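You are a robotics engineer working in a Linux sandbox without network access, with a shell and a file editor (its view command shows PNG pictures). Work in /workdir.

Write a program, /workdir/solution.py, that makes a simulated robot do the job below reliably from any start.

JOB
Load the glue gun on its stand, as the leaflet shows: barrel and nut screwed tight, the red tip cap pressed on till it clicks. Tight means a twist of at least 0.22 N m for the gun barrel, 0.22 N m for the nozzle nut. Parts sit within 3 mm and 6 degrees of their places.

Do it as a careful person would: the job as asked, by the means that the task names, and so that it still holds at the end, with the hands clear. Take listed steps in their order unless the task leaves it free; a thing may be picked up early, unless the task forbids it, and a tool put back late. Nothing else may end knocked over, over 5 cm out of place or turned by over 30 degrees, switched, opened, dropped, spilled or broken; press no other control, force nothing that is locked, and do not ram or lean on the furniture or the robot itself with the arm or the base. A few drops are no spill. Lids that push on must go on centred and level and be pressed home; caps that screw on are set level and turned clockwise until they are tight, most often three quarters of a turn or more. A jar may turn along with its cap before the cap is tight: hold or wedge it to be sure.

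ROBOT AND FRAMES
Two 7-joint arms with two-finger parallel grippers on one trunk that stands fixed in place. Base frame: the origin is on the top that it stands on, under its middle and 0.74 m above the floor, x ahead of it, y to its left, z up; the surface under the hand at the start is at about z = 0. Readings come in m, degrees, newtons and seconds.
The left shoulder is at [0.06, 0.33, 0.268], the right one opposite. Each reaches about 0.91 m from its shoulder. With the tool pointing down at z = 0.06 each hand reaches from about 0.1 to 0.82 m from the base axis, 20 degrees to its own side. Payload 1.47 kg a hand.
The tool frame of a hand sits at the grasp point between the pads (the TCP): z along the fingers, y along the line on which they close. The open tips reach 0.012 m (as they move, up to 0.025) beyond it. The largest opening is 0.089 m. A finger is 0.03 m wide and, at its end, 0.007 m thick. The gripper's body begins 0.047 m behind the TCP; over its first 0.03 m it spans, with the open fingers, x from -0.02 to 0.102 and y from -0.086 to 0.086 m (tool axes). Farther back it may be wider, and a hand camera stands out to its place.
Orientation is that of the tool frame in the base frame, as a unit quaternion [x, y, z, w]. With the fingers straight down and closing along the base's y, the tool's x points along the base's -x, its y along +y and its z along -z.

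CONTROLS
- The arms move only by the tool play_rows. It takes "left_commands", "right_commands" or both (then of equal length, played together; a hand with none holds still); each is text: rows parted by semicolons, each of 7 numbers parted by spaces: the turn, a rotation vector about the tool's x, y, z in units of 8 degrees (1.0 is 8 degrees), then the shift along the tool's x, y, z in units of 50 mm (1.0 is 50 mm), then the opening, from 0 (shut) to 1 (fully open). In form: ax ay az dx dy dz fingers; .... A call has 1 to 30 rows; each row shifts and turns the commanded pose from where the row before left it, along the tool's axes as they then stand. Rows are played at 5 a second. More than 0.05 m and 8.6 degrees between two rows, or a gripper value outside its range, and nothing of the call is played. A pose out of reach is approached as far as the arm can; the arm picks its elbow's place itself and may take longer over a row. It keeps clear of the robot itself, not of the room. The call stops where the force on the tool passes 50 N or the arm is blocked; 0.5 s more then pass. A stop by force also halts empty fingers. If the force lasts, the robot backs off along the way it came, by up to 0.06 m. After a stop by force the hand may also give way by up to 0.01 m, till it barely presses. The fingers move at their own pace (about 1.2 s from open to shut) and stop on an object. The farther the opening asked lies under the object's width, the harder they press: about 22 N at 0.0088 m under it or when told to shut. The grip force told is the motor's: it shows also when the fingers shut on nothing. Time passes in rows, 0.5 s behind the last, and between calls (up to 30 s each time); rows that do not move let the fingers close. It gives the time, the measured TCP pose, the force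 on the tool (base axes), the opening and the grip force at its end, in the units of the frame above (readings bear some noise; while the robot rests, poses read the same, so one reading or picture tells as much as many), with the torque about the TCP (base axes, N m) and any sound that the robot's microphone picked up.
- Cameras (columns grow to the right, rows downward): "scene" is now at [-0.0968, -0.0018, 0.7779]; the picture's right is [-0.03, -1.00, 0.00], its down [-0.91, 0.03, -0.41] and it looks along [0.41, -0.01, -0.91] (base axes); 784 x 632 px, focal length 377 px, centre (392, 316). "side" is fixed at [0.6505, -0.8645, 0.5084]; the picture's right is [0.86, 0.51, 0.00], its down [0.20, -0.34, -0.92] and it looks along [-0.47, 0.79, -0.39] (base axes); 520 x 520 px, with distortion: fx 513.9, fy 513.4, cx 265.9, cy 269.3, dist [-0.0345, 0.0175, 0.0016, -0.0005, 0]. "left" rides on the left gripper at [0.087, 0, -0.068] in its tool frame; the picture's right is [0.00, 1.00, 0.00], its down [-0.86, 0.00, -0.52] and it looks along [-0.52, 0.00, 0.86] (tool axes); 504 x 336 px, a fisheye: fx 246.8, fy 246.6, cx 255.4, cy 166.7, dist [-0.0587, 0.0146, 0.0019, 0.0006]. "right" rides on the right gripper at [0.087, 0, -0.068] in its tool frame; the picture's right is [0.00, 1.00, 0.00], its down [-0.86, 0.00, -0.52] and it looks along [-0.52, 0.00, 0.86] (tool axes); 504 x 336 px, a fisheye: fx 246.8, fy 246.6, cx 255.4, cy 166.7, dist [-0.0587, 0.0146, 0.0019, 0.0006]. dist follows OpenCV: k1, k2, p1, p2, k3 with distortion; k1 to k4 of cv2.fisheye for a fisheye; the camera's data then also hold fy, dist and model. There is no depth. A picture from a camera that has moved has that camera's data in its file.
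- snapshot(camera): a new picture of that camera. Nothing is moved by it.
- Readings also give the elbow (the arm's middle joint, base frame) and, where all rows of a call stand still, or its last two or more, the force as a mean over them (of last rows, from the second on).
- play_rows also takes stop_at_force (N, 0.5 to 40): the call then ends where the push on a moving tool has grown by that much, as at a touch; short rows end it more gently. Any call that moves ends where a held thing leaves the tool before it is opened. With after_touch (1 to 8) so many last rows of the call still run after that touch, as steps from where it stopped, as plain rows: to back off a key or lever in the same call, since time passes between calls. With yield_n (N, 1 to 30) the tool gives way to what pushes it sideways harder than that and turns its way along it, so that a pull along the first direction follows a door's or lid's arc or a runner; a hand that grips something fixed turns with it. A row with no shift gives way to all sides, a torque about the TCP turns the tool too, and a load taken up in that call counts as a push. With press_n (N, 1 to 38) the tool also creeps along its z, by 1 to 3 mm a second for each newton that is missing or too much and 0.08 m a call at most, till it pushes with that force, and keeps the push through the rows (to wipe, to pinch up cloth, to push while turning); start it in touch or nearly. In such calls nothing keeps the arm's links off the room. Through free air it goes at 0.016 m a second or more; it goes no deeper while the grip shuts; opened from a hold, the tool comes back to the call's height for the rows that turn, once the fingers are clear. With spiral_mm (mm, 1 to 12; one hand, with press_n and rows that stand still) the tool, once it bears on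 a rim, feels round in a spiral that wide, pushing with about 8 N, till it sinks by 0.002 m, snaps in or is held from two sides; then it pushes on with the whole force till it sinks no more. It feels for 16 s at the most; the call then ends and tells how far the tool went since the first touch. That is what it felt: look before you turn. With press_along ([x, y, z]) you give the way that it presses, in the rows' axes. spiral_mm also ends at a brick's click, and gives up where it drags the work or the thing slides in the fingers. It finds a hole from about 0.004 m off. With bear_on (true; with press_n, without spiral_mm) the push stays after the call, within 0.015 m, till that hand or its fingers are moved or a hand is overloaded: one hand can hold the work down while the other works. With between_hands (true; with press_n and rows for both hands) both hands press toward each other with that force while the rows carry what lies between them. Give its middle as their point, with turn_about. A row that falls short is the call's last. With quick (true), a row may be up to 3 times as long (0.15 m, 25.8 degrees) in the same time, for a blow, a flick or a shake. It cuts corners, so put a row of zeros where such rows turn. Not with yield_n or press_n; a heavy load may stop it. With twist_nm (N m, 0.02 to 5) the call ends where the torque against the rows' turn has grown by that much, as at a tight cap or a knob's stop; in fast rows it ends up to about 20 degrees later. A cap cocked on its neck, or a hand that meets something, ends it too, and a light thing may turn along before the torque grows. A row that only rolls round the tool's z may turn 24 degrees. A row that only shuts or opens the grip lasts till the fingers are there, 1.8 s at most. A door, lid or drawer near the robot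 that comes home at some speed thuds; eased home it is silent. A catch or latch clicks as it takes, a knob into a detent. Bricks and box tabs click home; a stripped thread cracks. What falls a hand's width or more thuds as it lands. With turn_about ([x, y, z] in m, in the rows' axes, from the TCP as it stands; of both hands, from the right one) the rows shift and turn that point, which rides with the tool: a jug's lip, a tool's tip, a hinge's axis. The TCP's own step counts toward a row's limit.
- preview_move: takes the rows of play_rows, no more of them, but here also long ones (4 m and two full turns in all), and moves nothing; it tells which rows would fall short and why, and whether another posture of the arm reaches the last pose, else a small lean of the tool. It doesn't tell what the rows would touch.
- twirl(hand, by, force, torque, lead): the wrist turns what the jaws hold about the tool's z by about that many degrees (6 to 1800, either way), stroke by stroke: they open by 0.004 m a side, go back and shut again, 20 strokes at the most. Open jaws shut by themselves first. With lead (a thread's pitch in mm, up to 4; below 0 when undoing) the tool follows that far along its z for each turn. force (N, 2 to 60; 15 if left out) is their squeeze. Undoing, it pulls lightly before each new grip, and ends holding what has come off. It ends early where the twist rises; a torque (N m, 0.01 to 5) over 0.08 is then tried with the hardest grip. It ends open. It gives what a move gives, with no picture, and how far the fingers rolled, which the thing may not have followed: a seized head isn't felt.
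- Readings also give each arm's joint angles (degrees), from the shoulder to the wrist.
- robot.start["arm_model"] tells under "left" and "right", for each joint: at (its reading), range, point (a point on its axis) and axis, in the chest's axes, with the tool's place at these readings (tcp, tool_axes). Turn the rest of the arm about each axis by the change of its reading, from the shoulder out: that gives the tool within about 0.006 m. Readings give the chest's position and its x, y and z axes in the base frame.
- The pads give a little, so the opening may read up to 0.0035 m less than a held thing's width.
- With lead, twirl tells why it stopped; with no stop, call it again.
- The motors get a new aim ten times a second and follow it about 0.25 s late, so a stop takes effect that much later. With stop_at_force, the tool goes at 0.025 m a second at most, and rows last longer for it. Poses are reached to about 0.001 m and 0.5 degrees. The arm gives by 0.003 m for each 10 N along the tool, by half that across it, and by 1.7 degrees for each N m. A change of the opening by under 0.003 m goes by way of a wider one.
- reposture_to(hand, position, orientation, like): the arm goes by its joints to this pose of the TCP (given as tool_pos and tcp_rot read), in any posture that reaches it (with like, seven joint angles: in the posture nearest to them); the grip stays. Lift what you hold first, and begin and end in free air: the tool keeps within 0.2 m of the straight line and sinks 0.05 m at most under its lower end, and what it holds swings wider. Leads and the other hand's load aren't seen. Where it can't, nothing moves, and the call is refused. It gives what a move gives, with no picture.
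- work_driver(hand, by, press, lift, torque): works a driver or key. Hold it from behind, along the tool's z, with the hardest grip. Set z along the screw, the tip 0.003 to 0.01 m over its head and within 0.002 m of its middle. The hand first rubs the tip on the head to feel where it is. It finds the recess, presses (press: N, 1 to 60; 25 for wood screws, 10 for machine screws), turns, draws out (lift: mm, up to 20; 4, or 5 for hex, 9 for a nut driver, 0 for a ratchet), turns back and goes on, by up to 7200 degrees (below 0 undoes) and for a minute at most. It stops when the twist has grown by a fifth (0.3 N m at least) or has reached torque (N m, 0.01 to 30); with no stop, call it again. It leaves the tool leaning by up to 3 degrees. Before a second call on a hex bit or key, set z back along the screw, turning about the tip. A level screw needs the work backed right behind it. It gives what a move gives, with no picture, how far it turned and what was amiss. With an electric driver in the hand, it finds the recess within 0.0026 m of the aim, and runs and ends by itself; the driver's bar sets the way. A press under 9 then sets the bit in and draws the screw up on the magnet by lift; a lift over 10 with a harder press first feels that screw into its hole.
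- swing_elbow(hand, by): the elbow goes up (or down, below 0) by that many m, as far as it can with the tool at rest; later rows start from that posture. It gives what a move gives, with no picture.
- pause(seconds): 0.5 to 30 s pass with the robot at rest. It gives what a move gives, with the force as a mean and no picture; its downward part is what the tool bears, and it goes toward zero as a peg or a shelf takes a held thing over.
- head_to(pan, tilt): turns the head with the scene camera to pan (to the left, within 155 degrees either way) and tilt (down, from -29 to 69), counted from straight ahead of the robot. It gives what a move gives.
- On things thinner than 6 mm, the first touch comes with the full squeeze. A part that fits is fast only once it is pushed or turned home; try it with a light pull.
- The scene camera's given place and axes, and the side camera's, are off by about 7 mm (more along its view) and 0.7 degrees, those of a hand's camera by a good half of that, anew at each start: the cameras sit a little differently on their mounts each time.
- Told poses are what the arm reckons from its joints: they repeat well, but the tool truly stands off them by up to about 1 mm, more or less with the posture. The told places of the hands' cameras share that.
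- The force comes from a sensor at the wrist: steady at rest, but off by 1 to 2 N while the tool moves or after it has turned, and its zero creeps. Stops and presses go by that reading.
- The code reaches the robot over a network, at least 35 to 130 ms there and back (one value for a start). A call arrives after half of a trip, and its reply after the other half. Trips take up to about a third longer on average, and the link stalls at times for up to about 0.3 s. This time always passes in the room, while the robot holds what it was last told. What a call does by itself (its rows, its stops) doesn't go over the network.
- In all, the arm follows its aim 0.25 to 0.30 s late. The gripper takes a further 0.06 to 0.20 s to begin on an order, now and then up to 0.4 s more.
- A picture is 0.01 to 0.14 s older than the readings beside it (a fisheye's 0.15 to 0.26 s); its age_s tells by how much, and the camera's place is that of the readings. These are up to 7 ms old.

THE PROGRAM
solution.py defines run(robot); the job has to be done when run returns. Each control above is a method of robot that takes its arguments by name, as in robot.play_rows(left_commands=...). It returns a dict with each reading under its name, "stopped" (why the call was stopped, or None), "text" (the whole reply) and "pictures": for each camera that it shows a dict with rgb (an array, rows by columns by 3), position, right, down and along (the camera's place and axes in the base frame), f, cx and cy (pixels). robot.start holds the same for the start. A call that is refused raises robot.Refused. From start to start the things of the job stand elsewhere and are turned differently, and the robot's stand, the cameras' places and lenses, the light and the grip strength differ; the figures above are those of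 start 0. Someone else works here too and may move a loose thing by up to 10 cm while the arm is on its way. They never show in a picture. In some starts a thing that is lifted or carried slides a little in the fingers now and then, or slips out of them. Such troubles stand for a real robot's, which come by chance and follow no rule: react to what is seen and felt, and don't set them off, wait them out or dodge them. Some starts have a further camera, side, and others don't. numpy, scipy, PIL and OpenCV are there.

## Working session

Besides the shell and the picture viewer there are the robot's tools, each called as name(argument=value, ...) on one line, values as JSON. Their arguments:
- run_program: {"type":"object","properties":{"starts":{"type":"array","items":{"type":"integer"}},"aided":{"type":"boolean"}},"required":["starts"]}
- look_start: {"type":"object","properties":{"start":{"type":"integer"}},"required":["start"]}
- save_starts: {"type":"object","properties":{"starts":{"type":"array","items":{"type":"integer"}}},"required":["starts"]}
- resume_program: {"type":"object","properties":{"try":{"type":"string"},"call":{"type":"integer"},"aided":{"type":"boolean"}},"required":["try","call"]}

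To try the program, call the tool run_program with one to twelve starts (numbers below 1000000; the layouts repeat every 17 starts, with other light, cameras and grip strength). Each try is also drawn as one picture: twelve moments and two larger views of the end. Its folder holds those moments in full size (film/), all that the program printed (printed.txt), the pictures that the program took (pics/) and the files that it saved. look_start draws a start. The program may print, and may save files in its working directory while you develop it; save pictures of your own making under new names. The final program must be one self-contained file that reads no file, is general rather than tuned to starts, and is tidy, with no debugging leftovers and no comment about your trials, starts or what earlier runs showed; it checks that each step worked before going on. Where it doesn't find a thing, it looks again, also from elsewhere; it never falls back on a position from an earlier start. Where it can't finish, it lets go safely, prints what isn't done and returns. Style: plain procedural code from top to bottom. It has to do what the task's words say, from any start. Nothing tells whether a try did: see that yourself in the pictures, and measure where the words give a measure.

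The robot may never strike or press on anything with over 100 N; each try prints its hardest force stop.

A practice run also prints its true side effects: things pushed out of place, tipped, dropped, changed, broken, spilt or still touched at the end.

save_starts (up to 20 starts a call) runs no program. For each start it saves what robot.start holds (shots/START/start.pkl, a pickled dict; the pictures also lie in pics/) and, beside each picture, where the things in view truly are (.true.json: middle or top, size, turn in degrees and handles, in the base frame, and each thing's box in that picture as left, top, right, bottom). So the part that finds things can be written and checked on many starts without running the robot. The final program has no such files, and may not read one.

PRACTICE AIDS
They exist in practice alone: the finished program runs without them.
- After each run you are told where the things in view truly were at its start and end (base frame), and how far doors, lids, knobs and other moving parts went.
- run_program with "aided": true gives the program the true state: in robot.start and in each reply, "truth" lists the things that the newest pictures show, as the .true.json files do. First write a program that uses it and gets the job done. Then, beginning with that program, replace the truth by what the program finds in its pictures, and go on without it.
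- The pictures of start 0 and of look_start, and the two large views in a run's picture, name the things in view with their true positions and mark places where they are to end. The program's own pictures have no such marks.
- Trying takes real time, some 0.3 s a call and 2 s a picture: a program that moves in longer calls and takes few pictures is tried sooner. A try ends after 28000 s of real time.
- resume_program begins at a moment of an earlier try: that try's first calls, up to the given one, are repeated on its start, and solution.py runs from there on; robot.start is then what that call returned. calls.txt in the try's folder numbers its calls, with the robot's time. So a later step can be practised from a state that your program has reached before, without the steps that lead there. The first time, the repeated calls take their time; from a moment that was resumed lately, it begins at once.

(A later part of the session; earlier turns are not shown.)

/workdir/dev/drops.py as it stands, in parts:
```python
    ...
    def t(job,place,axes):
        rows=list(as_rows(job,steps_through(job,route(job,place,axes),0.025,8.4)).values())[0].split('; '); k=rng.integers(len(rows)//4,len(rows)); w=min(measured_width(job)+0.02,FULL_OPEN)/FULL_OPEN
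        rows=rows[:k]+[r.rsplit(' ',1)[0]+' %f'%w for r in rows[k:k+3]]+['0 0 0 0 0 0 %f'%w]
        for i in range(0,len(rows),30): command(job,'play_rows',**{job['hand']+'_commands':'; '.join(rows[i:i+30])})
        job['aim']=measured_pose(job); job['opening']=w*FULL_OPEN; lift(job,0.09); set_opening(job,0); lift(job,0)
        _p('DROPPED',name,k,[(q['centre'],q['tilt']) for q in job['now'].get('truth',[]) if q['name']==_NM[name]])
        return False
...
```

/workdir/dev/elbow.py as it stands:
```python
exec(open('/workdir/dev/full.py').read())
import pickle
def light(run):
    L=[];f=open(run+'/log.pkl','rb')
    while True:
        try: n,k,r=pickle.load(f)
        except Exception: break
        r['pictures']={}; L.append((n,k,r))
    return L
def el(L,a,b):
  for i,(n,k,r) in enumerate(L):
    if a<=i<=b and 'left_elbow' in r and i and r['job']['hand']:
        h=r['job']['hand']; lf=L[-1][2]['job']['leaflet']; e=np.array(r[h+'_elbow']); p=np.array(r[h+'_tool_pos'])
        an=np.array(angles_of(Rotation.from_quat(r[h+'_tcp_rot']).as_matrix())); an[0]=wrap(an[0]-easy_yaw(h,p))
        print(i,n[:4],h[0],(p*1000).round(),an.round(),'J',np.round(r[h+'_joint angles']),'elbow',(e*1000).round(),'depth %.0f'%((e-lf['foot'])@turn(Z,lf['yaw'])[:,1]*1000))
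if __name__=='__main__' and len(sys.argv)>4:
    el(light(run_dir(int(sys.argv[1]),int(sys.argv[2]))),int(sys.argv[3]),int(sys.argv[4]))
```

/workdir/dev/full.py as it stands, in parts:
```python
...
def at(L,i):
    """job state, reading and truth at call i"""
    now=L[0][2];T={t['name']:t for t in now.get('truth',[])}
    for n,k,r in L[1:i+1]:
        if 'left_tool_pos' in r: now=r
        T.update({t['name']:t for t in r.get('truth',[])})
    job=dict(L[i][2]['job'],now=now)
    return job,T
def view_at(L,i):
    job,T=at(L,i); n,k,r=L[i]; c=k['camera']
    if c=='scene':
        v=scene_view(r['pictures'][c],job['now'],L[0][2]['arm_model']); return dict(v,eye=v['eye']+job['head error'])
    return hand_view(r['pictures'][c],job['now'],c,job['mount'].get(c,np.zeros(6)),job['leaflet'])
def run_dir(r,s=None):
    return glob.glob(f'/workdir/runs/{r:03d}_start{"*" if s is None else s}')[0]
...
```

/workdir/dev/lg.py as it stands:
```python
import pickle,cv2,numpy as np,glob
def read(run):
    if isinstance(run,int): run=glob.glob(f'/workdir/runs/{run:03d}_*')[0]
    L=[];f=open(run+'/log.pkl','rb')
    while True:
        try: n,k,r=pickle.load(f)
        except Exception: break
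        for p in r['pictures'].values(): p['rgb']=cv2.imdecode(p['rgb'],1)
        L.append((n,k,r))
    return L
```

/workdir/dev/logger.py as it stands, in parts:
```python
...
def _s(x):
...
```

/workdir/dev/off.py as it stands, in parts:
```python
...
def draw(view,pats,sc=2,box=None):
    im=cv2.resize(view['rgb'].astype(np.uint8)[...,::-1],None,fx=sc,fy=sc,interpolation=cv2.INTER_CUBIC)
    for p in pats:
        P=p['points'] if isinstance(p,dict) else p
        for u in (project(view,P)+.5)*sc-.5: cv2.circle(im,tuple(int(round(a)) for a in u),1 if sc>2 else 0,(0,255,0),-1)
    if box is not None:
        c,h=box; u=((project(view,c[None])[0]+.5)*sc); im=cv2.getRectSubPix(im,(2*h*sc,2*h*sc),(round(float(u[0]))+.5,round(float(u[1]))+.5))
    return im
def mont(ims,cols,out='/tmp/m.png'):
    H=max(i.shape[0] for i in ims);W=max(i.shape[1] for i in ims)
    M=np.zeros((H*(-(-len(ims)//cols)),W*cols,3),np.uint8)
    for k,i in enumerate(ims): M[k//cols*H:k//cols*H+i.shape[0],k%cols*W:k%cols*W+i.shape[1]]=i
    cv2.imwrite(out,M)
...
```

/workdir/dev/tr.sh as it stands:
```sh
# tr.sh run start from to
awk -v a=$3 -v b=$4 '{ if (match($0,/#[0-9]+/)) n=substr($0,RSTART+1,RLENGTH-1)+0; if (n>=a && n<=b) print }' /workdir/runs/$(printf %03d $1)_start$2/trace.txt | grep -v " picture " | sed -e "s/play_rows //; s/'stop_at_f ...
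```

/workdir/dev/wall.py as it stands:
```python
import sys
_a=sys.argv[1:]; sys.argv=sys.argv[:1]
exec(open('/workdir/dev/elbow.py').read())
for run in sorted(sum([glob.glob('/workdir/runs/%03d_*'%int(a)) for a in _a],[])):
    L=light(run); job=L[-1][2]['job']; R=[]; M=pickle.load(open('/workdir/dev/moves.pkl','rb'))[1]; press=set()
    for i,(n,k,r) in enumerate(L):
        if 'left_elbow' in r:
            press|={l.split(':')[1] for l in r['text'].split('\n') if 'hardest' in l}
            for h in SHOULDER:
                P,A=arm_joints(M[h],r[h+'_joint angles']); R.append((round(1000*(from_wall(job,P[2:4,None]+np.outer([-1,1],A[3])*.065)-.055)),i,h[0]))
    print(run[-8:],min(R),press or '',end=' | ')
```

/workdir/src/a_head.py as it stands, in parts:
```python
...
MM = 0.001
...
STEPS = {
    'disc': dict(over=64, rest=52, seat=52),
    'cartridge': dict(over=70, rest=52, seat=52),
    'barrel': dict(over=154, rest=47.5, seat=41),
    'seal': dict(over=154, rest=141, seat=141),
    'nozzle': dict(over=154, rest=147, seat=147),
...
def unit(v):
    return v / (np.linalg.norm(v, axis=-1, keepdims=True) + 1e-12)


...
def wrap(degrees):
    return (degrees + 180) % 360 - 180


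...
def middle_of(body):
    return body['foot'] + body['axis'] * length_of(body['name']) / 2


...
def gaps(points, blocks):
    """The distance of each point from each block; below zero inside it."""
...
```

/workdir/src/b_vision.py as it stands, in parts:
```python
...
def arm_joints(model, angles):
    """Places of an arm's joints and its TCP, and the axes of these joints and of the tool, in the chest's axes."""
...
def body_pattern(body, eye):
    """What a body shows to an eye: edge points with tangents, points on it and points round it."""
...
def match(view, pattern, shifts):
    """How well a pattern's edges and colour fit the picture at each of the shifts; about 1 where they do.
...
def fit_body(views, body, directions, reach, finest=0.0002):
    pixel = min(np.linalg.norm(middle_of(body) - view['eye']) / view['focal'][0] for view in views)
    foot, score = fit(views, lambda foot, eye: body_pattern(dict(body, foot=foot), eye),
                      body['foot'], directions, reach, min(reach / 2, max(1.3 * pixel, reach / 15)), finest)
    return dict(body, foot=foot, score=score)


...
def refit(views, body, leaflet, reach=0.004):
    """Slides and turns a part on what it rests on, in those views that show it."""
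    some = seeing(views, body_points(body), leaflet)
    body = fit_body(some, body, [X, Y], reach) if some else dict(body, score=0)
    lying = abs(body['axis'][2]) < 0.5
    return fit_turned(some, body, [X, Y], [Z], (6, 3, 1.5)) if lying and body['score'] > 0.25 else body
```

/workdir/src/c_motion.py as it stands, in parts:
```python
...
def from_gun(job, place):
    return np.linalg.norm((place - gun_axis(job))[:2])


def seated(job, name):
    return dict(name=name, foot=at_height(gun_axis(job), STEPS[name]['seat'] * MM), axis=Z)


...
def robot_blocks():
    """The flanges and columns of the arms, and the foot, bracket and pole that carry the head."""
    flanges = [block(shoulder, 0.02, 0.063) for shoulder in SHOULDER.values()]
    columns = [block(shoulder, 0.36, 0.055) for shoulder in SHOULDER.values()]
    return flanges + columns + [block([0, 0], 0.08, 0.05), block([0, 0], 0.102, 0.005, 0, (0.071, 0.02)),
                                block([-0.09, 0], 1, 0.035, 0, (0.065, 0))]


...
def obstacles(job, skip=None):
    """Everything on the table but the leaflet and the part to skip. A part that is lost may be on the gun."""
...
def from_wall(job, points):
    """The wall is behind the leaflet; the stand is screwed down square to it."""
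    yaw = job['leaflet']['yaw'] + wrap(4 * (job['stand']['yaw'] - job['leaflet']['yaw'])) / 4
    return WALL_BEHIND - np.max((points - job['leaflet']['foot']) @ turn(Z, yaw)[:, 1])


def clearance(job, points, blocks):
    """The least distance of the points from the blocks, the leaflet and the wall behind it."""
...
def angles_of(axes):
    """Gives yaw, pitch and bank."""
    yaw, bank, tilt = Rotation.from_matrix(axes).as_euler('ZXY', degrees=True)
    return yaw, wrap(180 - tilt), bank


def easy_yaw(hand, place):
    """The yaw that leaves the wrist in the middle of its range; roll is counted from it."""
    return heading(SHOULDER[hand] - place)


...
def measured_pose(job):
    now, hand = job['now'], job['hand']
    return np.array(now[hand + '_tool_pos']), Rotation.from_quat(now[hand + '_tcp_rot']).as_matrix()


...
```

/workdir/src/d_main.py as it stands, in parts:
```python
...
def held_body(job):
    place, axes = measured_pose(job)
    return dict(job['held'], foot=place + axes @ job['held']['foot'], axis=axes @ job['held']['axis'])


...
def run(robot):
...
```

```bash
cd /workdir && python3 dev/elbow.py 28 183 284 368 | grep -v " snap \| prev " | cut -c1-140 | sed 's/  */ /g; s/\. / /g; s/\.\]/]/g'; python3 dev/elbow.py 28 185 566 611 | grep -v " snap \| prev "| sed 's/  */ /g; s/\. / /g; s/\.\]/]/g'; python3 dev/wall.py 28
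```

```text
284 play r [ 335 -237 232] [100 0 0] J [ 42 -39 -19 148 -13 70 -87] elbow [ -37 -441 527] depth -566
287 play r [ 222 -438 161] [-6 0 0] J [-24 -60 -9 171 -9 70 14] elbow [-153 -244 458] depth -682
288 play r [-124 -450 162] [-100 -0 -0] J [-125 -55 -22 167 -19 67 117] elbow [ 166 -146 477] depth -363
290 swin r [-124 -450 162] [-100 -0 -0] J [-147 -52 -0 168 -0 64 100] elbow [ 225 -222 491] depth -304
292 play r [-126 -450 160] [ 0 -0 0] J [-124 -55 -23 168 -21 66 18] elbow [ 161 -142 476] depth -367
294 swin r [-126 -450 159] [ 0 -0 0] J [-143 -52 -4 168 -4 63 3] elbow [ 216 -210 491] depth -313
296 play r [-125 -448 160] [100 0 0] J [-121 -56 -26 167 -23 68 -80] elbow [ 153 -132 470] depth -375
298 swin r [-125 -448 160] [100 0 -0] J [-136 -53 -12 168 -11 64 -91] elbow [ 197 -181 486] depth -331
300 play r [-131 -222 160] [-67 -0 -0] J [-161 -70 -44 165 -42 81 105] elbow [ 297 -211 403] depth -231
301 play r [-109 -190 160] [-100 0 -0] J [-167 -74 -47 165 -45 84 141] elbow [ 316 -231 383] depth -213
303 swin r [-109 -190 160] [-100 0 -0] J [-175 -67 -42 166 -39 78 135] elbow [ 311 -272 418] depth -218
305 play r [-109 -190 160] [-0 -0 0] J [-150 -93 -53 162 -56 103 55] elbow [ 294 -147 286] depth -235
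307 swin r [-109 -190 160] [-0 -0 0] J [-166 -74 -47 165 -45 85 42] elbow [ 315 -228 382] depth -213
309 play r [-109 -190 160] [100 -0 -0] J [-149 -94 -54 162 -56 105 -44] elbow [ 290 -141 277] depth -238
311 swin r [-109 -190 160] [100 -0 0] J [-165 -75 -48 164 -46 86 -57] elbow [ 315 -222 376] depth -214
316 play r [ 138 -125 293] [21 -0 1] J [-163 -108 -23 136 -43 147 76] elbow [ 335 -226 223] depth -193
318 swin r [ 138 -125 293] [22 -0 1] J [-172 -105 -27 137 -44 141 68] elbow [ 349 -266 239] depth -180
328 swin r [ 138 -125 292] [22 -0 1] J [-175 -104 -28 138 -44 139 65] elbow [ 352 -279 245] depth -177
332 play r [ 139 -126 294] [21 -1 1] J [-170 -106 -25 137 -44 143 70] elbow [ 347 -256 236] depth -181
334 swin r [ 139 -126 293] [21 -1 1] J [-173 -104 -26 138 -44 141 67] elbow [ 350 -270 241] depth -178
344 swin r [ 139 -126 293] [21 -1 1] J [-173 -104 -26 138 -44 141 67] elbow [ 350 -270 241] depth -178
354 swin r [ 139 -126 293] [21 -1 1] J [-173 -104 -26 138 -44 141 67] elbow [ 350 -270 241] depth -178
363 swin r [ 139 -126 293] [21 -1 1] J [-173 -104 -26 138 -44 141 67] elbow [ 350 -270 241] depth -178
364 play r [ 173 -137 297] [18 -2 1] J [-173 -107 -23 136 -44 147 78] elbow [ 350 -276 229] depth -179
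365 play r [ 172 -137 349] [17 -2 1] J [-166 -99 -18 125 -39 150 85] elbow [ 344 -242 272] depth -184
366 repo r [ 240 -330 550] [90 0 -0] J [ 2 -36 -0 91 -0 125 -89] elbow [ -70 -334 536] depth -599
367 repo l [263 -71 360] [-0 -0 -0] J [ 63 -5 0 101 -0 84 -0] elbow [ 71 308 565] depth -458
569 play r [ 412 -250 201] [172 -0 0] J [ 29 -20 -15 141 -6 59 -167] elbow [ 21 -367 561] depth -578
572 play r [ 404 -251 52] [170 25 -0] J [ 86 -34 -86 161 -102 30 -94] elbow [ 100 -493 514] depth -611
573 play r [ 404 -251 52] [170 25 -0] J [ 86 -34 -86 161 -102 30 -94] elbow [ 100 -493 514] depth -611
575 play r [ 404 -250 52] [170 25 -0] J [ 86 -34 -86 160 -101 30 -94] elbow [ 101 -492 514] depth -610
576 play r [ 406 -250 30] [170 25 -0] J [ 95 -35 -96 159 -109 31 -88] elbow [ 126 -496 506] depth -595
577 play r [ 406 -250 30] [170 25 0] J [ 95 -35 -96 159 -109 31 -88] elbow [ 126 -496 506] depth -595
579 swin r [ 406 -249 30] [170 25 0] J [ 112 -11 -111 155 -115 10 -71] elbow [ 134 -381 552] depth -508
581 play r [ 389 -292 98] [ 35 -35 -0] J [ 144 27 -142 168 87 38 -114] elbow [ 0 -246 547] depth -507
582 play r [ 384 -306 288] [ -8 -55 0] J [ 147 96 -132 175 75 50 -33] elbow [-168 -138 274] depth -550
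583 swin r [ 384 -306 288] [ -8 -55 0] J [ 147 96 -132 175 75 50 -33] elbow [-168 -138 274] depth -550
588 play r [ 408 -294 69] [-93 -64 -1] J [108 65 -69 136 6 57 114] elbow [ 21 -56 377] depth -358
589 swin r [ 407 -295 68] [-92 -65 -1] J [ 92 40 -56 135 -24 61 139] elbow [ 96 -118 474] depth -349
594 play r [ 456 -321 43] [-15 -65 0] J [ 97 92 -56 168 7 -60 100] elbow [ 66 -35 226] depth -311
595 play r [ 455 -317 57] [ -5 -66 0] J [ 88 100 -59 168 7 -81 98] elbow [116 -48 189] depth -285
596 swin r [ 449 -315 50] [ -5 -64 0] J [ 83 92 -56 168 9 -82 87] elbow [140 -46 231] depth -266
599 play r [347 -57 228] [ 47 -65 -1] J [ 123 -26 -116 140 -114 -47 39] elbow [ 180 -429 522] depth -509
600 play r [313 14 39] [ 62 -66 -1] J [ 162 -66 -140 112 -140 -41 36] elbow [ 341 -385 349] depth -364
601 swin r [313 14 39] [ 62 -66 -1] J [ 173 -59 -154 115 -122 -49 22] elbow [ 337 -340 378] depth -335
604 play r [ 342 -200 114] [ 63 -65 -0] J [ 124 -40 -148 140 -129 -52 18] elbow [ 206 -498 466] depth -539
605 play r [ 360 -344 45] [ 64 -65 0] J [ 101 -52 -157 136 -128 -48 7] elbow [ 131 -581 412] depth -651
606 play r [ 361 -345 24] [ 64 -65 -0] J [ 102 -56 -158 134 -129 -46 6] elbow [ 133 -591 392] depth -657
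607 play r [ 361 -345 24] [ 64 -65 0] J [ 102 -56 -158 134 -129 -46 6] elbow [ 133 -591 392] depth -657
608 play r [ 360 -345 55] [ 64 -65 0] J [ 100 -50 -156 137 -129 -48 9] elbow [ 127 -576 421] depth -651
609 swin r [ 360 -344 55] [ 64 -65 0] J [ 118 -46 -173 139 -117 -58 -2] elbow [ 181 -544 436] depth -590
610 play r [ 281 -113 359] [0 0 0] J [ 119 38 -115 102 -146 -95 138] elbow [ 22 -165 513] depth -434
611 repo r [ 240 -330 550] [90 0 0] J [ 1 -36 -0 91 -0 125 -89] elbow [ -71 -333 535] depth -619
start182 (30, 370, 'r')  | start183 (309, 334, 'r') {' 54 N'} | start184 (21, 96, 'l')  | start185 (119, 0, 'l') {' 46 N', ' 52 N'} | start186 (230, 353, 'l')  | start187 (49, 219, 'l')  | 
```

View /workdir/runs/028_start183/film.png

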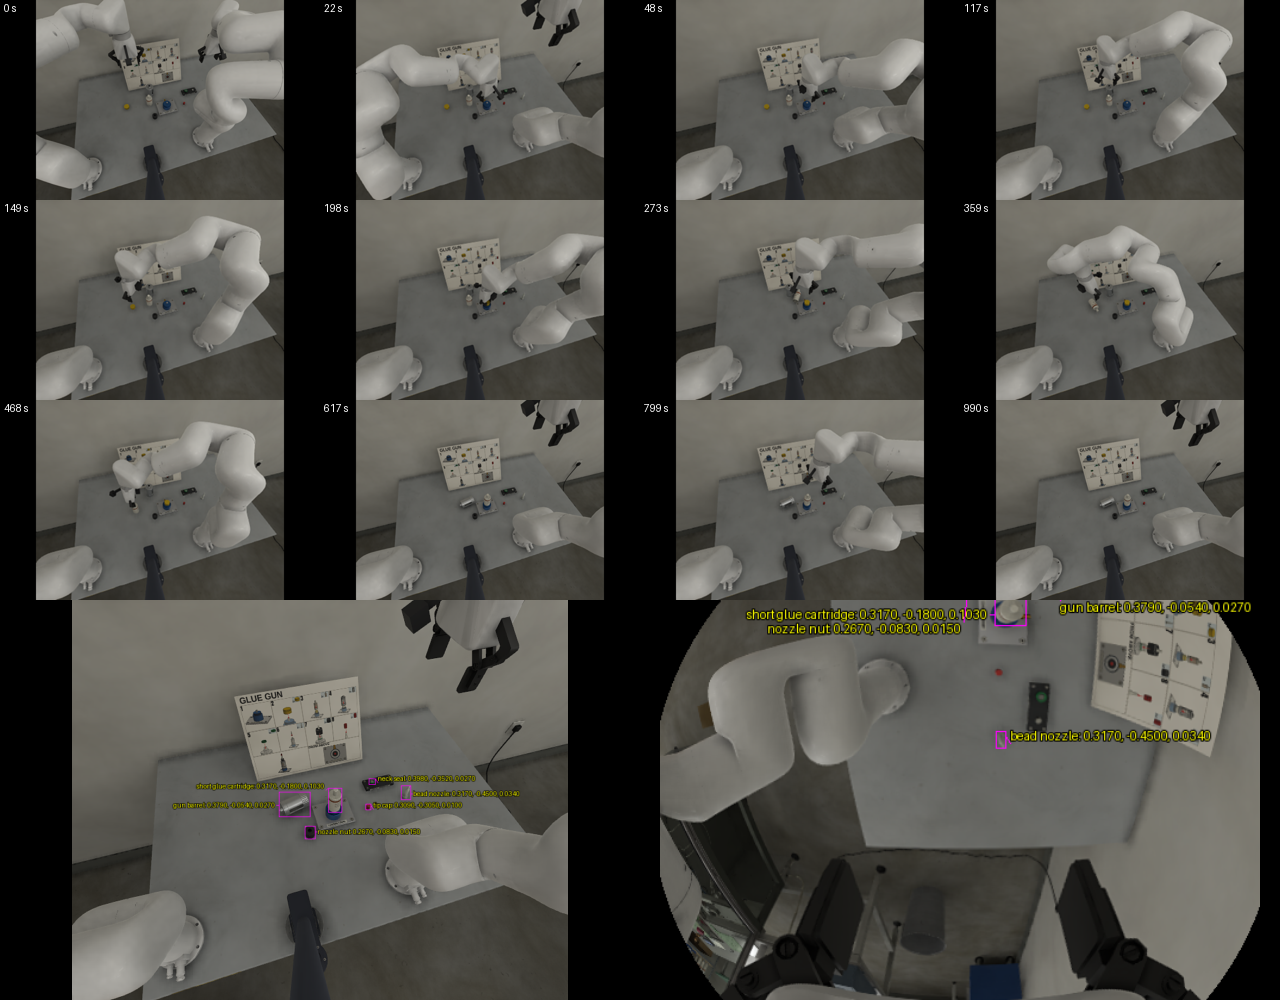

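```bash
cd /workdir && cat dev/off.py dev/full.py | cut -c1-220; sh dev/tr.sh 28 183 225 250 200 | grep "settle\|picture" | cut -c1-150
```

```text
import sys,pickle,json,glob,os,time
sys.path.insert(0,'/workdir/dev')
from lg import read
for f in ('a_head','b_vision','b2_find'):
    if os.path.exists(f'/workdir/src/{f}.py'): exec(compile(open(f'/workdir/src/{f}.py').read(),f'/workdir/src/{f}.py','exec'))
np.set_printoptions(precision=2,suppress=True,linewidth=200)
cv2.setNumThreads(1)
NM={'disc':'pusher disc','cartridge':'short glue cartridge','barrel':'gun barrel','seal':'neck seal','nozzle':'bead nozzle','nut':'nozzle nut','cap':'tip cap'}
def shots(run):
    L=read(run if isinstance(run,int) else '/workdir/runs/'+run.split('/')[-1]); now=L[0][2]; out=[]; T={t['name']:t for t in now.get('truth',[])}
    for i,(n,k,r) in enumerate(L[1:],1):
        if 'left_tool_pos' in r: now=r
        T=dict(T,**{t['name']:t for t in r.get('truth',[])})
        if n=='snapshot': out.append(dict(i=i,cam=k['camera'],pic=r['pictures'][k['camera']],now=now,T=T))
    return L[0][2],out
def true_leaflet(T):
    t=T['leaflet']; return dict(yaw=t['yaw'],foot=at_height(t['centre'],0)-0.085*turn(Z,t['yaw'])[:,1])
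def draw(view,pats,sc=2,box=None):
    im=cv2.resize(view['rgb'].astype(np.uint8)[...,::-1],None,fx=sc,fy=sc,interpolation=cv2.INTER_CUBIC)
    for p in pats:
        P=p['points'] if isinstance(p,dict) else p
        for u in (project(view,P)+.5)*sc-.5: cv2.circle(im,tuple(int(round(a)) for a in u),1 if sc>2 else 0,(0,255,0),-1)
    if box is not None:
        c,h=box; u=((project(view,c[None])[0]+.5)*sc); im=cv2.getRectSubPix(im,(2*h*sc,2*h*sc),(round(float(u[0]))+.5,round(float(u[1]))+.5))
    return im
def mont(ims,cols,out='/tmp/m.png'):
    H=max(i.shape[0] for i in ims);W=max(i.shape[1] for i in ims)
    M=np.zeros((H*(-(-len(ims)//cols)),W*cols,3),np.uint8)
    for k,i in enumerate(ims): M[k//cols*H:k//cols*H+i.shape[0],k%cols*W:k%cols*W+i.shape[1]]=i
    cv2.imwrite(out,M)
RUNS=sorted(os.path.basename(r) for r in glob.glob('/workdir/runs/00[89]_start*'))
def closeups(n,runs=RUNS):
  for run in runs:
    st,S=shots(run); L=true_leaflet(S[-1]['T']); M,G=pickle.load(open(f'/workdir/runs/{run}/cal.pkl','rb'))
    for s in S[11:]:
        h=s['cam']; t=s['T'].get(NM[n])
        if t and np.linalg.norm((np.array(t['centre'])-s['now'][h+'_tool_pos'])[:2])<0.01:
            yield run,hand_view(s['pic'],s['now'],h,M[h],L),t,dict(name=n,foot=at_height(t['centre'],t['foot_top_z'][0]),axis=Z)
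import sys,pickle,json,glob,os,time
sys.path.insert(0,'/workdir/dev')
exec(open('/workdir/dev/off.py').read())
for f in ('c_motion','d_main'):
    exec(compile(open(f'/workdir/src/{f}.py').read(),f'/workdir/src/{f}.py','exec'))
def at(L,i):
    """job state, reading and truth at call i"""
    now=L[0][2];T={t['name']:t for t in now.get('truth',[])}
    for n,k,r in L[1:i+1]:
        if 'left_tool_pos' in r: now=r
        T.update({t['name']:t for t in r.get('truth',[])})
    job=dict(L[i][2]['job'],now=now)
    return job,T
def view_at(L,i):
    job,T=at(L,i); n,k,r=L[i]; c=k['camera']
    if c=='scene':
        v=scene_view(r['pictures'][c],job['now'],L[0][2]['arm_model']); return dict(v,eye=v['eye']+job['head error'])
    return hand_view(r['pictures'][c],job['now'],c,job['mount'].get(c,np.zeros(6)),job['leaflet'])
def run_dir(r,s=None):
    return glob.glob(f'/workdir/runs/{r:03d}_start{"*" if s is None else s}')[0]
_lg=open('/workdir/dev/logger.py').read(); exec(_lg[_lg.index('def _s'):_lg.index('class _Log')])
def show(job,b,n=3):
    t=time.time(); O=grasp_options(job,b); print(_s(b),len(O),'%.1fs'%(time.time()-t))
    for o in sorted(O,key=lambda o:o['cost'])[:n]: print('  ',_s(o),_s(dict(foot=(b['foot']-o['place'])@o['axes'])),'%.0f %d'%next_pitch(dict(b,axis=b['axis']@o['axes'],grip=o['grip'])))
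#238 t=533 settle  {barrel [390.1 -102.1 27.2] axis:[-225.0 974.4 0.0] score:0.7126} -> {barrel [390.2 -102.1 27.2] axis:[-225.0 974.4 0.0] score:0.71
#238 t=533 settle  {barrel [378.5 -13.3 27.2] axis:[199.4 -979.9 0.0] score:0.4728} -> {barrel [378.5 -13.2 27.2] axis:[199.4 -979.9 0.0] score:0.4732
#238 t=533 settle  {barrel [385.8 -83.3 27.2] axis:[225.0 -974.4 0.0] score:0.4352} -> {barrel [385.8 -83.3 27.2] axis:[225.0 -974.4 0.0] score:0.4353
#238 t=533 settle  {barrel [383.7 -37.7 27.2] axis:[292.4 -956.3 0.0] score:0.4111} -> {barrel [383.7 -37.5 27.2] axis:[292.4 -956.3 0.0] score:0.4112
#238 t=533 settle  {barrel [393.3 -79.2 27.2] axis:[-225.0 974.4 0.0] score:0.3588} -> {barrel [393.3 -79.3 27.2] axis:[-225.0 974.4 0.0] score:0.3586
#248 t=580 settle  {barrel [396.9 -100.3 27.2] axis:[-225.0 974.4 0.0] score:0.5102} -> {barrel [396.9 -100.3 27.2] axis:[-225.0 974.4 0.0] score:0.51
#248 t=580 settle  {barrel [381.2 -19.5 27.2] axis:[173.6 -984.8 0.0] score:0.4036} -> {barrel [381.2 -19.4 27.2] axis:[173.6 -984.8 0.0] score:0.4036
#248 t=580 settle  {barrel [394.1 -77.7 27.2] axis:[-275.6 961.3 0.0] score:0.3757} -> {barrel [394.1 -77.7 27.2] axis:[-275.6 961.3 0.0] score:0.3757
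#248 t=580 settle  {barrel [382.2 -29.0 27.2] axis:[225.0 -974.4 0.0] score:0.3419} -> {barrel [382.2 -29.0 27.2] axis:[225.0 -974.4 0.0] score:0.3418
#248 t=580 settle  {barrel [389.6 -57.5 27.2] axis:[-241.9 970.3 0.0] score:0.3326} -> {barrel [389.6 -57.7 27.2] axis:[-241.9 970.3 0.0] score:0.3328
```

```bash
cd /workdir && cat > /tmp/t.py <<'E'
exec(open('/workdir/dev/full.py').read())
L=read(run_dir(28,183))
ii=[i for i in range(226,249) if L[i][0]=='snapshot']; print(ii)
ims=[]
for i in ii:
    job,T=at(L,i); t=T['gun barrel']; print(i,t['centre'],t['yaw'],t['tilt'],job['now']['time'])
    v=view_at(L,i); b=dict(name='barrel',foot=np.array([390.1,-102.1,27.2] if i<240 else [396.9,-100.3,27.2])/1000,axis=unit(np.array([-225,974.4,0])))
    ims.append(draw(v,[body_pattern(b,v['eye'])],2,(middle_of(b),90)))
mont(ims,3)
E
OMP_NUM_THREADS=1 python3 /tmp/t.py
```

```text
[232, 235, 238, 242, 245, 248]
232 [0.379, -0.054, 0.027] -163.0 91 523.2
235 [0.379, -0.054, 0.027] -163.0 91 528.0
238 [0.379, -0.054, 0.027] -163.0 91 533.1
242 [0.379, -0.054, 0.027] -163.0 91 571.5
245 [0.379, -0.054, 0.027] -163.0 91 575.7
248 [0.379, -0.054, 0.027] -163.0 91 579.9
```

View /tmp/m.png

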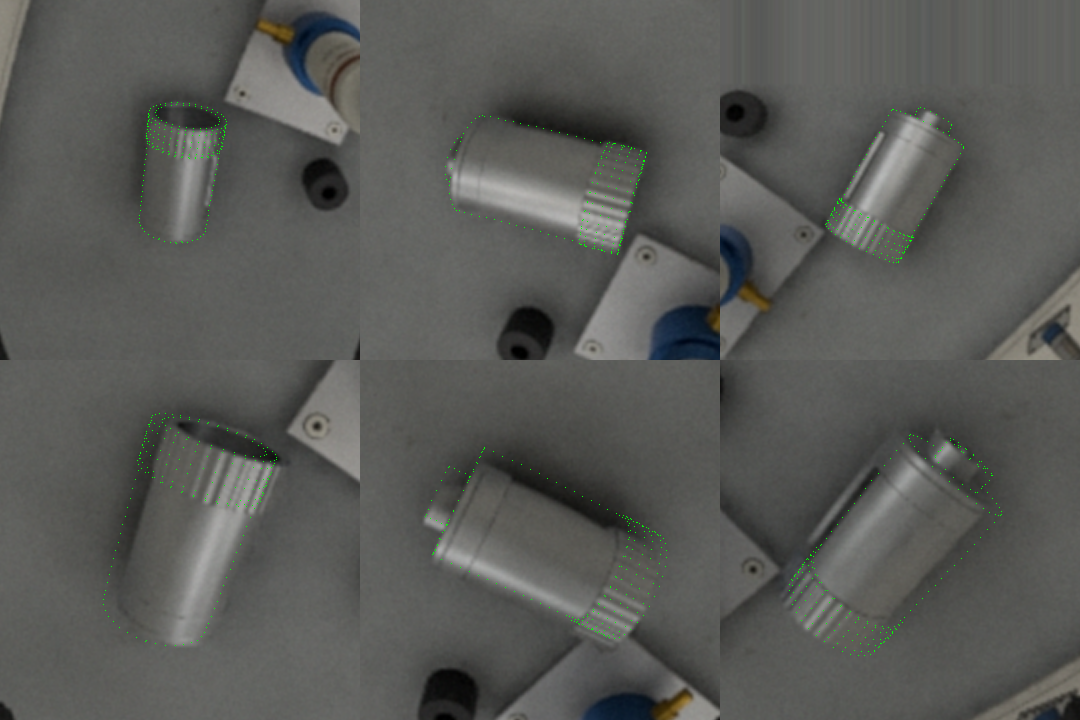

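```bash
cd /workdir && cat > /tmp/t.py <<'E'
exec(open('/workdir/dev/full.py').read())
L=read(run_dir(28,183))
V=[view_at(L,i) for i in (232,235,238,242,245,248)]; job,T=at(L,248)
b=dict(name='barrel',foot=np.array([390.1,-102.1,27.2])/1000,axis=unit(np.array([-225,974.4,0])))
s=np.cross(b['axis'],Z)
for d in range(-3,10):
    print(d,[round(float(match(v,body_pattern(dict(b,foot=b['foot']+s*d/1000),v['eye']),np.zeros((1,3)))[0]),2) for v in V])
print(_s(refit(V[3:],b,job['leaflet'])), _s(refit(V,b,job['leaflet'])))
E
OMP_NUM_THREADS=1 python3 /tmp/t.py; ls dev dev/pairs 2>/dev/null | head -70 | tr '\n' ' '; find /workdir /tmp -maxdepth 2 -name "*pairs*" | head
```

```text
-3 [0.4, 0.54, 0.26, 0.3, 0.4, 0.19]
-2 [0.5, 0.61, 0.35, 0.29, 0.48, 0.21]
-1 [0.65, 0.71, 0.52, 0.41, 0.56, 0.37]
0 [0.71, 0.79, 0.63, 0.61, 0.58, 0.53]
1 [0.62, 0.75, 0.53, 0.54, 0.5, 0.44]
2 [0.49, 0.69, 0.36, 0.44, 0.42, 0.28]
3 [0.46, 0.7, 0.33, 0.47, 0.44, 0.28]
4 [0.5, 0.68, 0.37, 0.5, 0.43, 0.32]
5 [0.51, 0.67, 0.34, 0.46, 0.44, 0.28]
6 [0.48, 0.7, 0.34, 0.5, 0.51, 0.3]
7 [0.5, 0.82, 0.42, 0.59, 0.57, 0.36]
8 [0.54, 0.78, 0.46, 0.59, 0.49, 0.3]
9 [0.51, 0.66, 0.38, 0.49, 0.5, 0.3]
{barrel [390.2 -101.6 27.2] axis:[-225.0 974.4 0.0] score:0.5956} {barrel [390.2 -101.8 27.2] axis:[-225.0 974.4 0.0] score:0.6473}
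dev: barrel.pkl c1.py c3r.npy cam0.py catches.py collect.py drops.py ed.py elbow.py events.py full.py holds.pkl holds.py inserts.py lg.py lib0.py logger.py mech1.py mkbarrel.py mkholds.py mkmoves.py mkpairs.py mkposes.py mkresume.py mkseal.py mksurvey.py mont.py moves.pkl off.py pairs pl.py poses.pkl rect.py s.sh seal.pkl slides.py surveys t.py t1.py t10.py t2.py t3.py t4.py t5.py t6.py t7.py t8.py t9.py t_barrel.py t_cover.py t_cover2.py t_noz.py t_pairs.py t_survey.py tr.sh turns.py wall.py  dev/pairs: barrel_012.18_127.pkl barrel_012.18_131.pkl barrel_012.18_153.pkl barrel_012.25_169.pkl barrel_012.28_116.pkl barrel_013.0_099.pkl barrel_013.14_151.pkl barrel_020.18_161.pkl barrel_020.18_172.pkl barrel_020.18_178.pkl /workdir/dev/pairs
/workdir/dev/t_pairs.py
/workdir/dev/mkpairs.py
/tmp/pairs1.txtfind: ‘/tmp/bash_tool_fa147d0a-835a-43da-ae36-3313faacb008’: Permission denied
```

```bash
cd /workdir && cat > /tmp/t.py <<'E'
import sys
exec(open('/workdir/dev/elbow.py').read())
L=light(run_dir(28,185)); M=L[0][2]['arm_model']
P,A=arm_joints(M['right'],[0,0,0,90,0,90,0]); print((P*1000).round()); print(A[:7].round(2))
def arm(M,h,J,chest):
    P,A=arm_joints(M[h],J); P=P+chest
    return dict(elbow=(P[2:4,None]+np.outer([-1,1],A[3])*.065).reshape(-1,3), fore=np.linspace(P[3],P[5],7), fore2=P[5]-np.outer(np.linspace(0,.3,7),A[4]*np.sign(A[4]@(P[5]-P[3]))), wrist=np.linspace(P[5],P[6],3))
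for s,ii in((185,(588,595)),(183,(316,332,364))):
    L=light(run_dir(28,s))
    for i in ii:
        r=L[i][2]; job=dict(r['job'],now=r); a=arm(M,'right',r['right_joint angles'],r['chest position'])
        print(s,i,r['stopped'][:70],{k:round(1000*clearance(job,p,obstacles(job)[len(robot_blocks()):])) for k,p in a.items()},(a['wrist']*1000).round().tolist())
E
OMP_NUM_THREADS=1 python3 /tmp/t.py
```

```text
[[  60. -330.    0.]
 [  60. -330.    0.]
 [  60. -330.  293.]
 [ 112. -330.  293.]
 [ 455. -330.  371.]
 [ 455. -330.  371.]
 [ 531. -330.  274.]
 [ 531. -330.  124.]]
[[ 0.  0.  1.]
 [ 0.  1. -0.]
 [ 0. -0.  1.]
 [ 0.  1.  0.]
 [ 1.  0.  0.]
 [-0.  1.  0.]
 [ 0.  0. -1.]]
185 588 stopped in row 27 (right hand): the arm was blocked (hand on something {'elbow': 231, 'fore': 28, 'fore2': 37, 'wrist': 41} [[324.0, -90.0, 202.0], [361.0, -125.0, 168.0], [399.0, -160.0, 133.0]]
185 595 stopped in row 3 (right hand): the arm was blocked (forearm on somethi {'elbow': 125, 'fore': 109, 'fore2': 63, 'wrist': 117} [[230.0, -380.0, 169.0], [274.0, -345.0, 144.0], [319.0, -310.0, 119.0]]
183 316 stopped in row 30 (right hand): the arm was blocked (upper arm on some {'elbow': -14, 'fore': 22, 'fore2': 41, 'wrist': 189} [[209.0, -145.0, 540.0], [173.0, -136.0, 491.0], [137.0, -126.0, 442.0]]
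183 332 stopped in row 2 (right hand): the arm was blocked (forearm on somethi {'elbow': -4, 'fore': 43, 'fore2': 59, 'wrist': 190} [[206.0, -157.0, 541.0], [171.0, -143.0, 492.0], [136.0, -129.0, 443.0]]
183 364 stopped in row 4 (right hand): the arm was blocked (forearm on somethi {'elbow': 15, 'fore': 54, 'fore2': 68, 'wrist': 193} [[235.0, -175.0, 545.0], [202.0, -158.0, 496.0], [169.0, -141.0, 447.0]]
```

```bash
cd /workdir && cat > dev/armroom.py <<'E'
import sys
_a=sys.argv[1:]; sys.argv=sys.argv[:1]
exec(open('/workdir/dev/elbow.py').read())
def arm(M,h,J,chest):
    P,A=arm_joints(M[h],J); P=P+chest
    return dict(elbow=(P[2:4,None]+np.outer([-1,1],A[3])*.065).reshape(-1,3), fore=np.linspace(P[3],P[5],7), wrist=np.linspace(P[5],P[6],3))
def one(run):
    L=light(run); M=L[0][2]['arm_model']; R={'elbow':[],'fore':[],'wrist':[],'ez':[],'J4':[],'J1':[],'J3':[]}
    for i,(n,k,r) in enumerate(L):
        j=r.get('job',{})
        if 'left_elbow' in r and j.get('hand') and j.get('step'):
            h=j['hand']; job=dict(j,now=r); J=r[h+'_joint angles']; B=obstacles(job)[len(robot_blocks()):]
            for q,p in arm(M,h,J,r['chest position']).items(): R[q].append((round(1000*clearance(job,p,B)),i))
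            R['ez'].append((round(1000*r[h+'_elbow'][2]),i)); R['J4'].append((-round(J[3]),i)); R['J1'].append((-abs(round(J[0])),i)); R['J3'].append((-abs(round(J[2])),i))
    return run[-12:].replace('_start','.')+' '+' '.join('%s %d'%(q[:2],abs(min(v)[0]) if q[0]=='J' else min(v)[0]) for q,v in R.items() if v)
from multiprocessing import Pool
with Pool(2) as P: print('\n'.join(P.map(one,sorted(sum([glob.glob('/workdir/runs/%03d_*'%int(a)) for a in _a],[])))))
E
OMP_NUM_THREADS=1 python3 dev/armroom.py 26 27 28 23 20 21 2>&1 | tail -60
```

```text
/020.18 el 99 fo 129 wr 93 ez 457 J4 175 J1 83 J3 57
/020.19 el 127 fo 97 wr 74 ez 253 J4 174 J1 76 J3 121
/020.31 el 128 fo 122 wr 76 ez 441 J4 172 J1 97 J3 77
s/020.4 el 116 fo 152 wr 80 ez 468 J4 173 J1 80 J3 52
/021.10 el 382 fo 143 wr 77 ez 529 J4 164 J1 64 J3 49
/021.11 el 149 fo 148 wr 92 ez 438 J4 168 J1 74 J3 34
s/021.5 el 238 fo 116 wr 74 ez 404 J4 176 J1 89 J3 121
s/021.9 el 188 fo 173 wr 89 ez 535 J4 156 J1 62 J3 19
023.102 el 188 fo 66 wr 55 ez 403 J4 175 J1 121 J3 176
023.104 el 310 fo 99 wr 76 ez 484 J4 170 J1 55 J3 48
023.105 el 264 fo 145 wr 76 ez 490 J4 160 J1 69 J3 48
023.106 el 339 fo 114 wr 78 ez 514 J4 165 J1 49 J3 48
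023.107 el 238 fo 80 wr 75 ez 451 J4 170 J1 67 J3 54
023.108 el 171 fo 103 wr 76 ez 419 J4 172 J1 53 J3 54
023.110 el 329 fo 63 wr 63 ez 511 J4 172 J1 78 J3 39
023.111 el 299 fo 96 wr 71 ez 516 J4 160 J1 60 J3 46
023.112 el 280 fo 80 wr 74 ez 480 J4 172 J1 62 J3 46
023.113 el 279 fo 112 wr 73 ez 511 J4 164 J1 70 J3 48
023.116 el 152 fo 63 wr 63 ez 464 J4 176 J1 98 J3 140
023.117 el 309 fo 122 wr 74 ez 476 J4 174 J1 46 J3 50
026.126 el 98 fo 44 wr 44 ez 373 J4 167 J1 99 J3 96
026.137 el 328 fo 63 wr 62 ez 488 J4 174 J1 48 J3 48
026.140 el 341 fo 114 wr 75 ez 510 J4 164 J1 44 J3 50
026.143 el 109 fo 41 wr 41 ez 377 J4 167 J1 99 J3 95
026.144 el 330 fo 63 wr 63 ez 509 J4 173 J1 76 J3 48
026.148 el 280 fo 118 wr 73 ez 484 J4 172 J1 77 J3 38
026.151 el 308 fo 128 wr 76 ez 478 J4 167 J1 52 J3 49
026.160 el 77 fo 99 wr 74 ez 473 J4 173 J1 82 J3 71
026.167 el 148 fo 63 wr 63 ez 416 J4 176 J1 75 J3 116
027.170 el 294 fo 63 wr 63 ez 468 J4 176 J1 65 J3 47
027.171 el 327 fo 64 wr 63 ez 484 J4 174 J1 50 J3 48
027.172 el 309 fo 98 wr 77 ez 481 J4 170 J1 56 J3 48
027.173 el 277 fo 142 wr 75 ez 497 J4 160 J1 57 J3 46
027.174 el 338 fo 114 wr 77 ez 506 J4 165 J1 52 J3 47
027.175 el 236 fo 78 wr 75 ez 462 J4 172 J1 73 J3 52
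027.176 el 156 fo 99 wr 76 ez 403 J4 172 J1 53 J3 54
027.177 el 106 fo 40 wr 40 ez 340 J4 167 J1 99 J3 118
027.178 el 330 fo 63 wr 63 ez 510 J4 173 J1 82 J3 49
027.179 el 343 fo 95 wr 69 ez 511 J4 161 J1 70 J3 47
027.180 el 280 fo 74 wr 72 ez 452 J4 176 J1 141 J3 87
027.181 el 287 fo 117 wr 75 ez 516 J4 164 J1 88 J3 51
028.182 el 85 fo 142 wr 74 ez 369 J4 169 J1 80 J3 114
028.183 el -14 fo 22 wr 76 ez 223 J4 171 J1 175 J3 97
028.184 el 76 fo 63 wr 59 ez 315 J4 177 J1 172 J3 167
028.185 el 118 fo 28 wr 41 ez 189 J4 175 J1 173 J3 173
028.186 el 166 fo 64 wr 64 ez 357 J4 178 J1 175 J3 109
028.187 el 104 fo 21 wr 49 ez 388 J4 175 J1 175 J3 175
```

```bash
cd /workdir && cat > /tmp/t.py <<'E'
exec(open('/workdir/dev/armroom.py').read().split('def one')[0])
for run,s in((27,177),(26,143),(28,187),(27,170),(23,102)):
    L=light(run_dir(run,s)); M=L[0][2]['arm_model']; last=None
    for i,(n,k,r) in enumerate(L):
        j=r.get('job',{})
        if 'left_elbow' in r and j.get('hand') and j.get('step') and n not in('snapshot','preview_move'):
            h=j['hand']; job=dict(j,now=r); J=r[h+'_joint angles']; B=obstacles(job)[len(robot_blocks()):]
            a=arm(M,h,J,r['chest position']); p=np.vstack([a['fore'],a['wrist']])
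            if clearance(job,p,B)<0.064:
                t=np.array(r[h+'_tool_pos']); an=np.array(angles_of(Rotation.from_quat(r[h+'_tcp_rot']).as_matrix())); an[0]=wrap(an[0]-easy_yaw(h,t))
                print(s,i,j['step'],h[0],'clear %.0f blocks %.0f wall %.0f'%(clearance(job,p,B)*1e3,gaps(p,B).min()*1e3,from_wall(job,p)*1e3),'top %.3f'%B[gaps(p,B).min(axis=0).argmin()][-1],(t*1e3).round(),an.round(),np.round(J))
E
OMP_NUM_THREADS=1 python3 /tmp/t.py | sed 's/  */ /g; s/\. / /g; s/\.\]/]/g' | awk 'NR<=200' | awk '{k=$1" "$3" "$5; if(k!=p)print; p=k}' | head -50
```

```text
177 75 disc l clear 44 blocks 122 wall 151 top 0.100 [341 9 50] [-30 -38 -0] [ 8 21 15 152 -63 -30 7]
143 75 disc l clear 45 blocks 121 wall 153 top 0.100 [342 9 49] [-30 -38 0] [ 8 21 16 152 -64 -29 8]
187 642 nut r clear 63 blocks 63 wall 275 top 0.213 [367 -34 30] [36 -0 -0] [ 25 14 18 138 -8 29 -30]
187 788 cap r clear 29 blocks 29 wall 338 top 0.213 [ 401 -304 44] [-94 -65 0] [-92 -44 127 134 -21 60 139]
170 262 nut r clear 63 blocks 63 wall 273 top 0.213 [369 -34 30] [36 0 0] [ 39 14 5 138 -3 29 -34]
102 139 seal r clear 55 blocks 55 wall 340 top 0.141 [ 469 -194 47] [-55 -38 -5] [-73 -41 112 153 15 1 71]
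```

```bash
cd /workdir && cat > dev/t_prev.py <<'E'
import sys
_a=sys.argv[1:]; sys.argv=sys.argv[:1]
exec(open('/workdir/dev/full.py').read())
def one(run):
    L=read(run); out=[]
    for i,(n,k,r) in enumerate(L):
        if n=='snapshot' and r['job'].get('held') and r['job']['fitted']:
            job,T=at(L,i); b=held_body(job)
            if from_gun(job,b['foot'])<0.004 and b['foot'][2]>STEPS[b['name']]['over']*MM+0.015:
                v=view_at(L,i); prev=job['fitted'][-1]
                f=fit_body([v],seated(job,prev),[Z,measured_pose(job)[1][:,1]],0.003)
                out.append((prev,round(float(f['score']),2),run[-12:].replace('_start','.'),i,draw(v,[body_pattern(f,v['eye'])],2,(middle_of(f),70))))
    return out
from multiprocessing import Pool
with Pool(2) as P: R=sum(P.map(one,sorted(sum([glob.glob('/workdir/runs/%03d_*'%int(a)) for a in _a],[]))),[])
ims=[]
for n in list(STEPS)[:-1]:
    r=sorted([x for x in R if x[0]==n],key=lambda x:x[1]); print(n,len(r),[x[1:4] for x in r[:3]],[x[1] for x in r[3::4]]); ims+=[r[0][4],r[1][4]]
mont(ims[::2]+ims[1::2],6)
E
time OMP_NUM_THREADS=1 python3 dev/t_prev.py 26 27 28
```

```text
disc 27 [(0.5, '026.143', 128), (0.5, '027.174', 99), (0.51, '027.178', 115)] [0.51, 0.56, 0.59, 0.61, 0.65, 0.69]
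cartridge 25 [(0.6, '027.178', 134), (0.61, '026.144', 115), (0.63, '026.143', 147)] [0.64, 0.67, 0.69, 0.71, 0.74, 0.77]
barrel 26 [(0.86, '028.184', 355), (0.87, '028.186', 674), (0.89, '026.151', 152)] [0.89, 0.94, 0.96, 0.98, 1.02, 1.04]
seal 24 [(0.65, '026.143', 196), (0.65, '027.176', 148), (0.66, '026.140', 165)] [0.66, 0.68, 0.68, 0.7, 0.7, 0.74]
nozzle 25 [(0.3, '028.185', 532), (0.69, '026.148', 211), (0.71, '026.144', 183)] [0.72, 0.73, 0.76, 0.79, 0.8, 0.88]
nut 24 [(0.82, '026.140', 208), (0.85, '026.143', 240), (0.86, '026.167', 490)] [0.87, 0.88, 0.89, 0.91, 0.91, 0.93]
real	0m7.297s
user	0m11.459s
sys	0m0.650s
```

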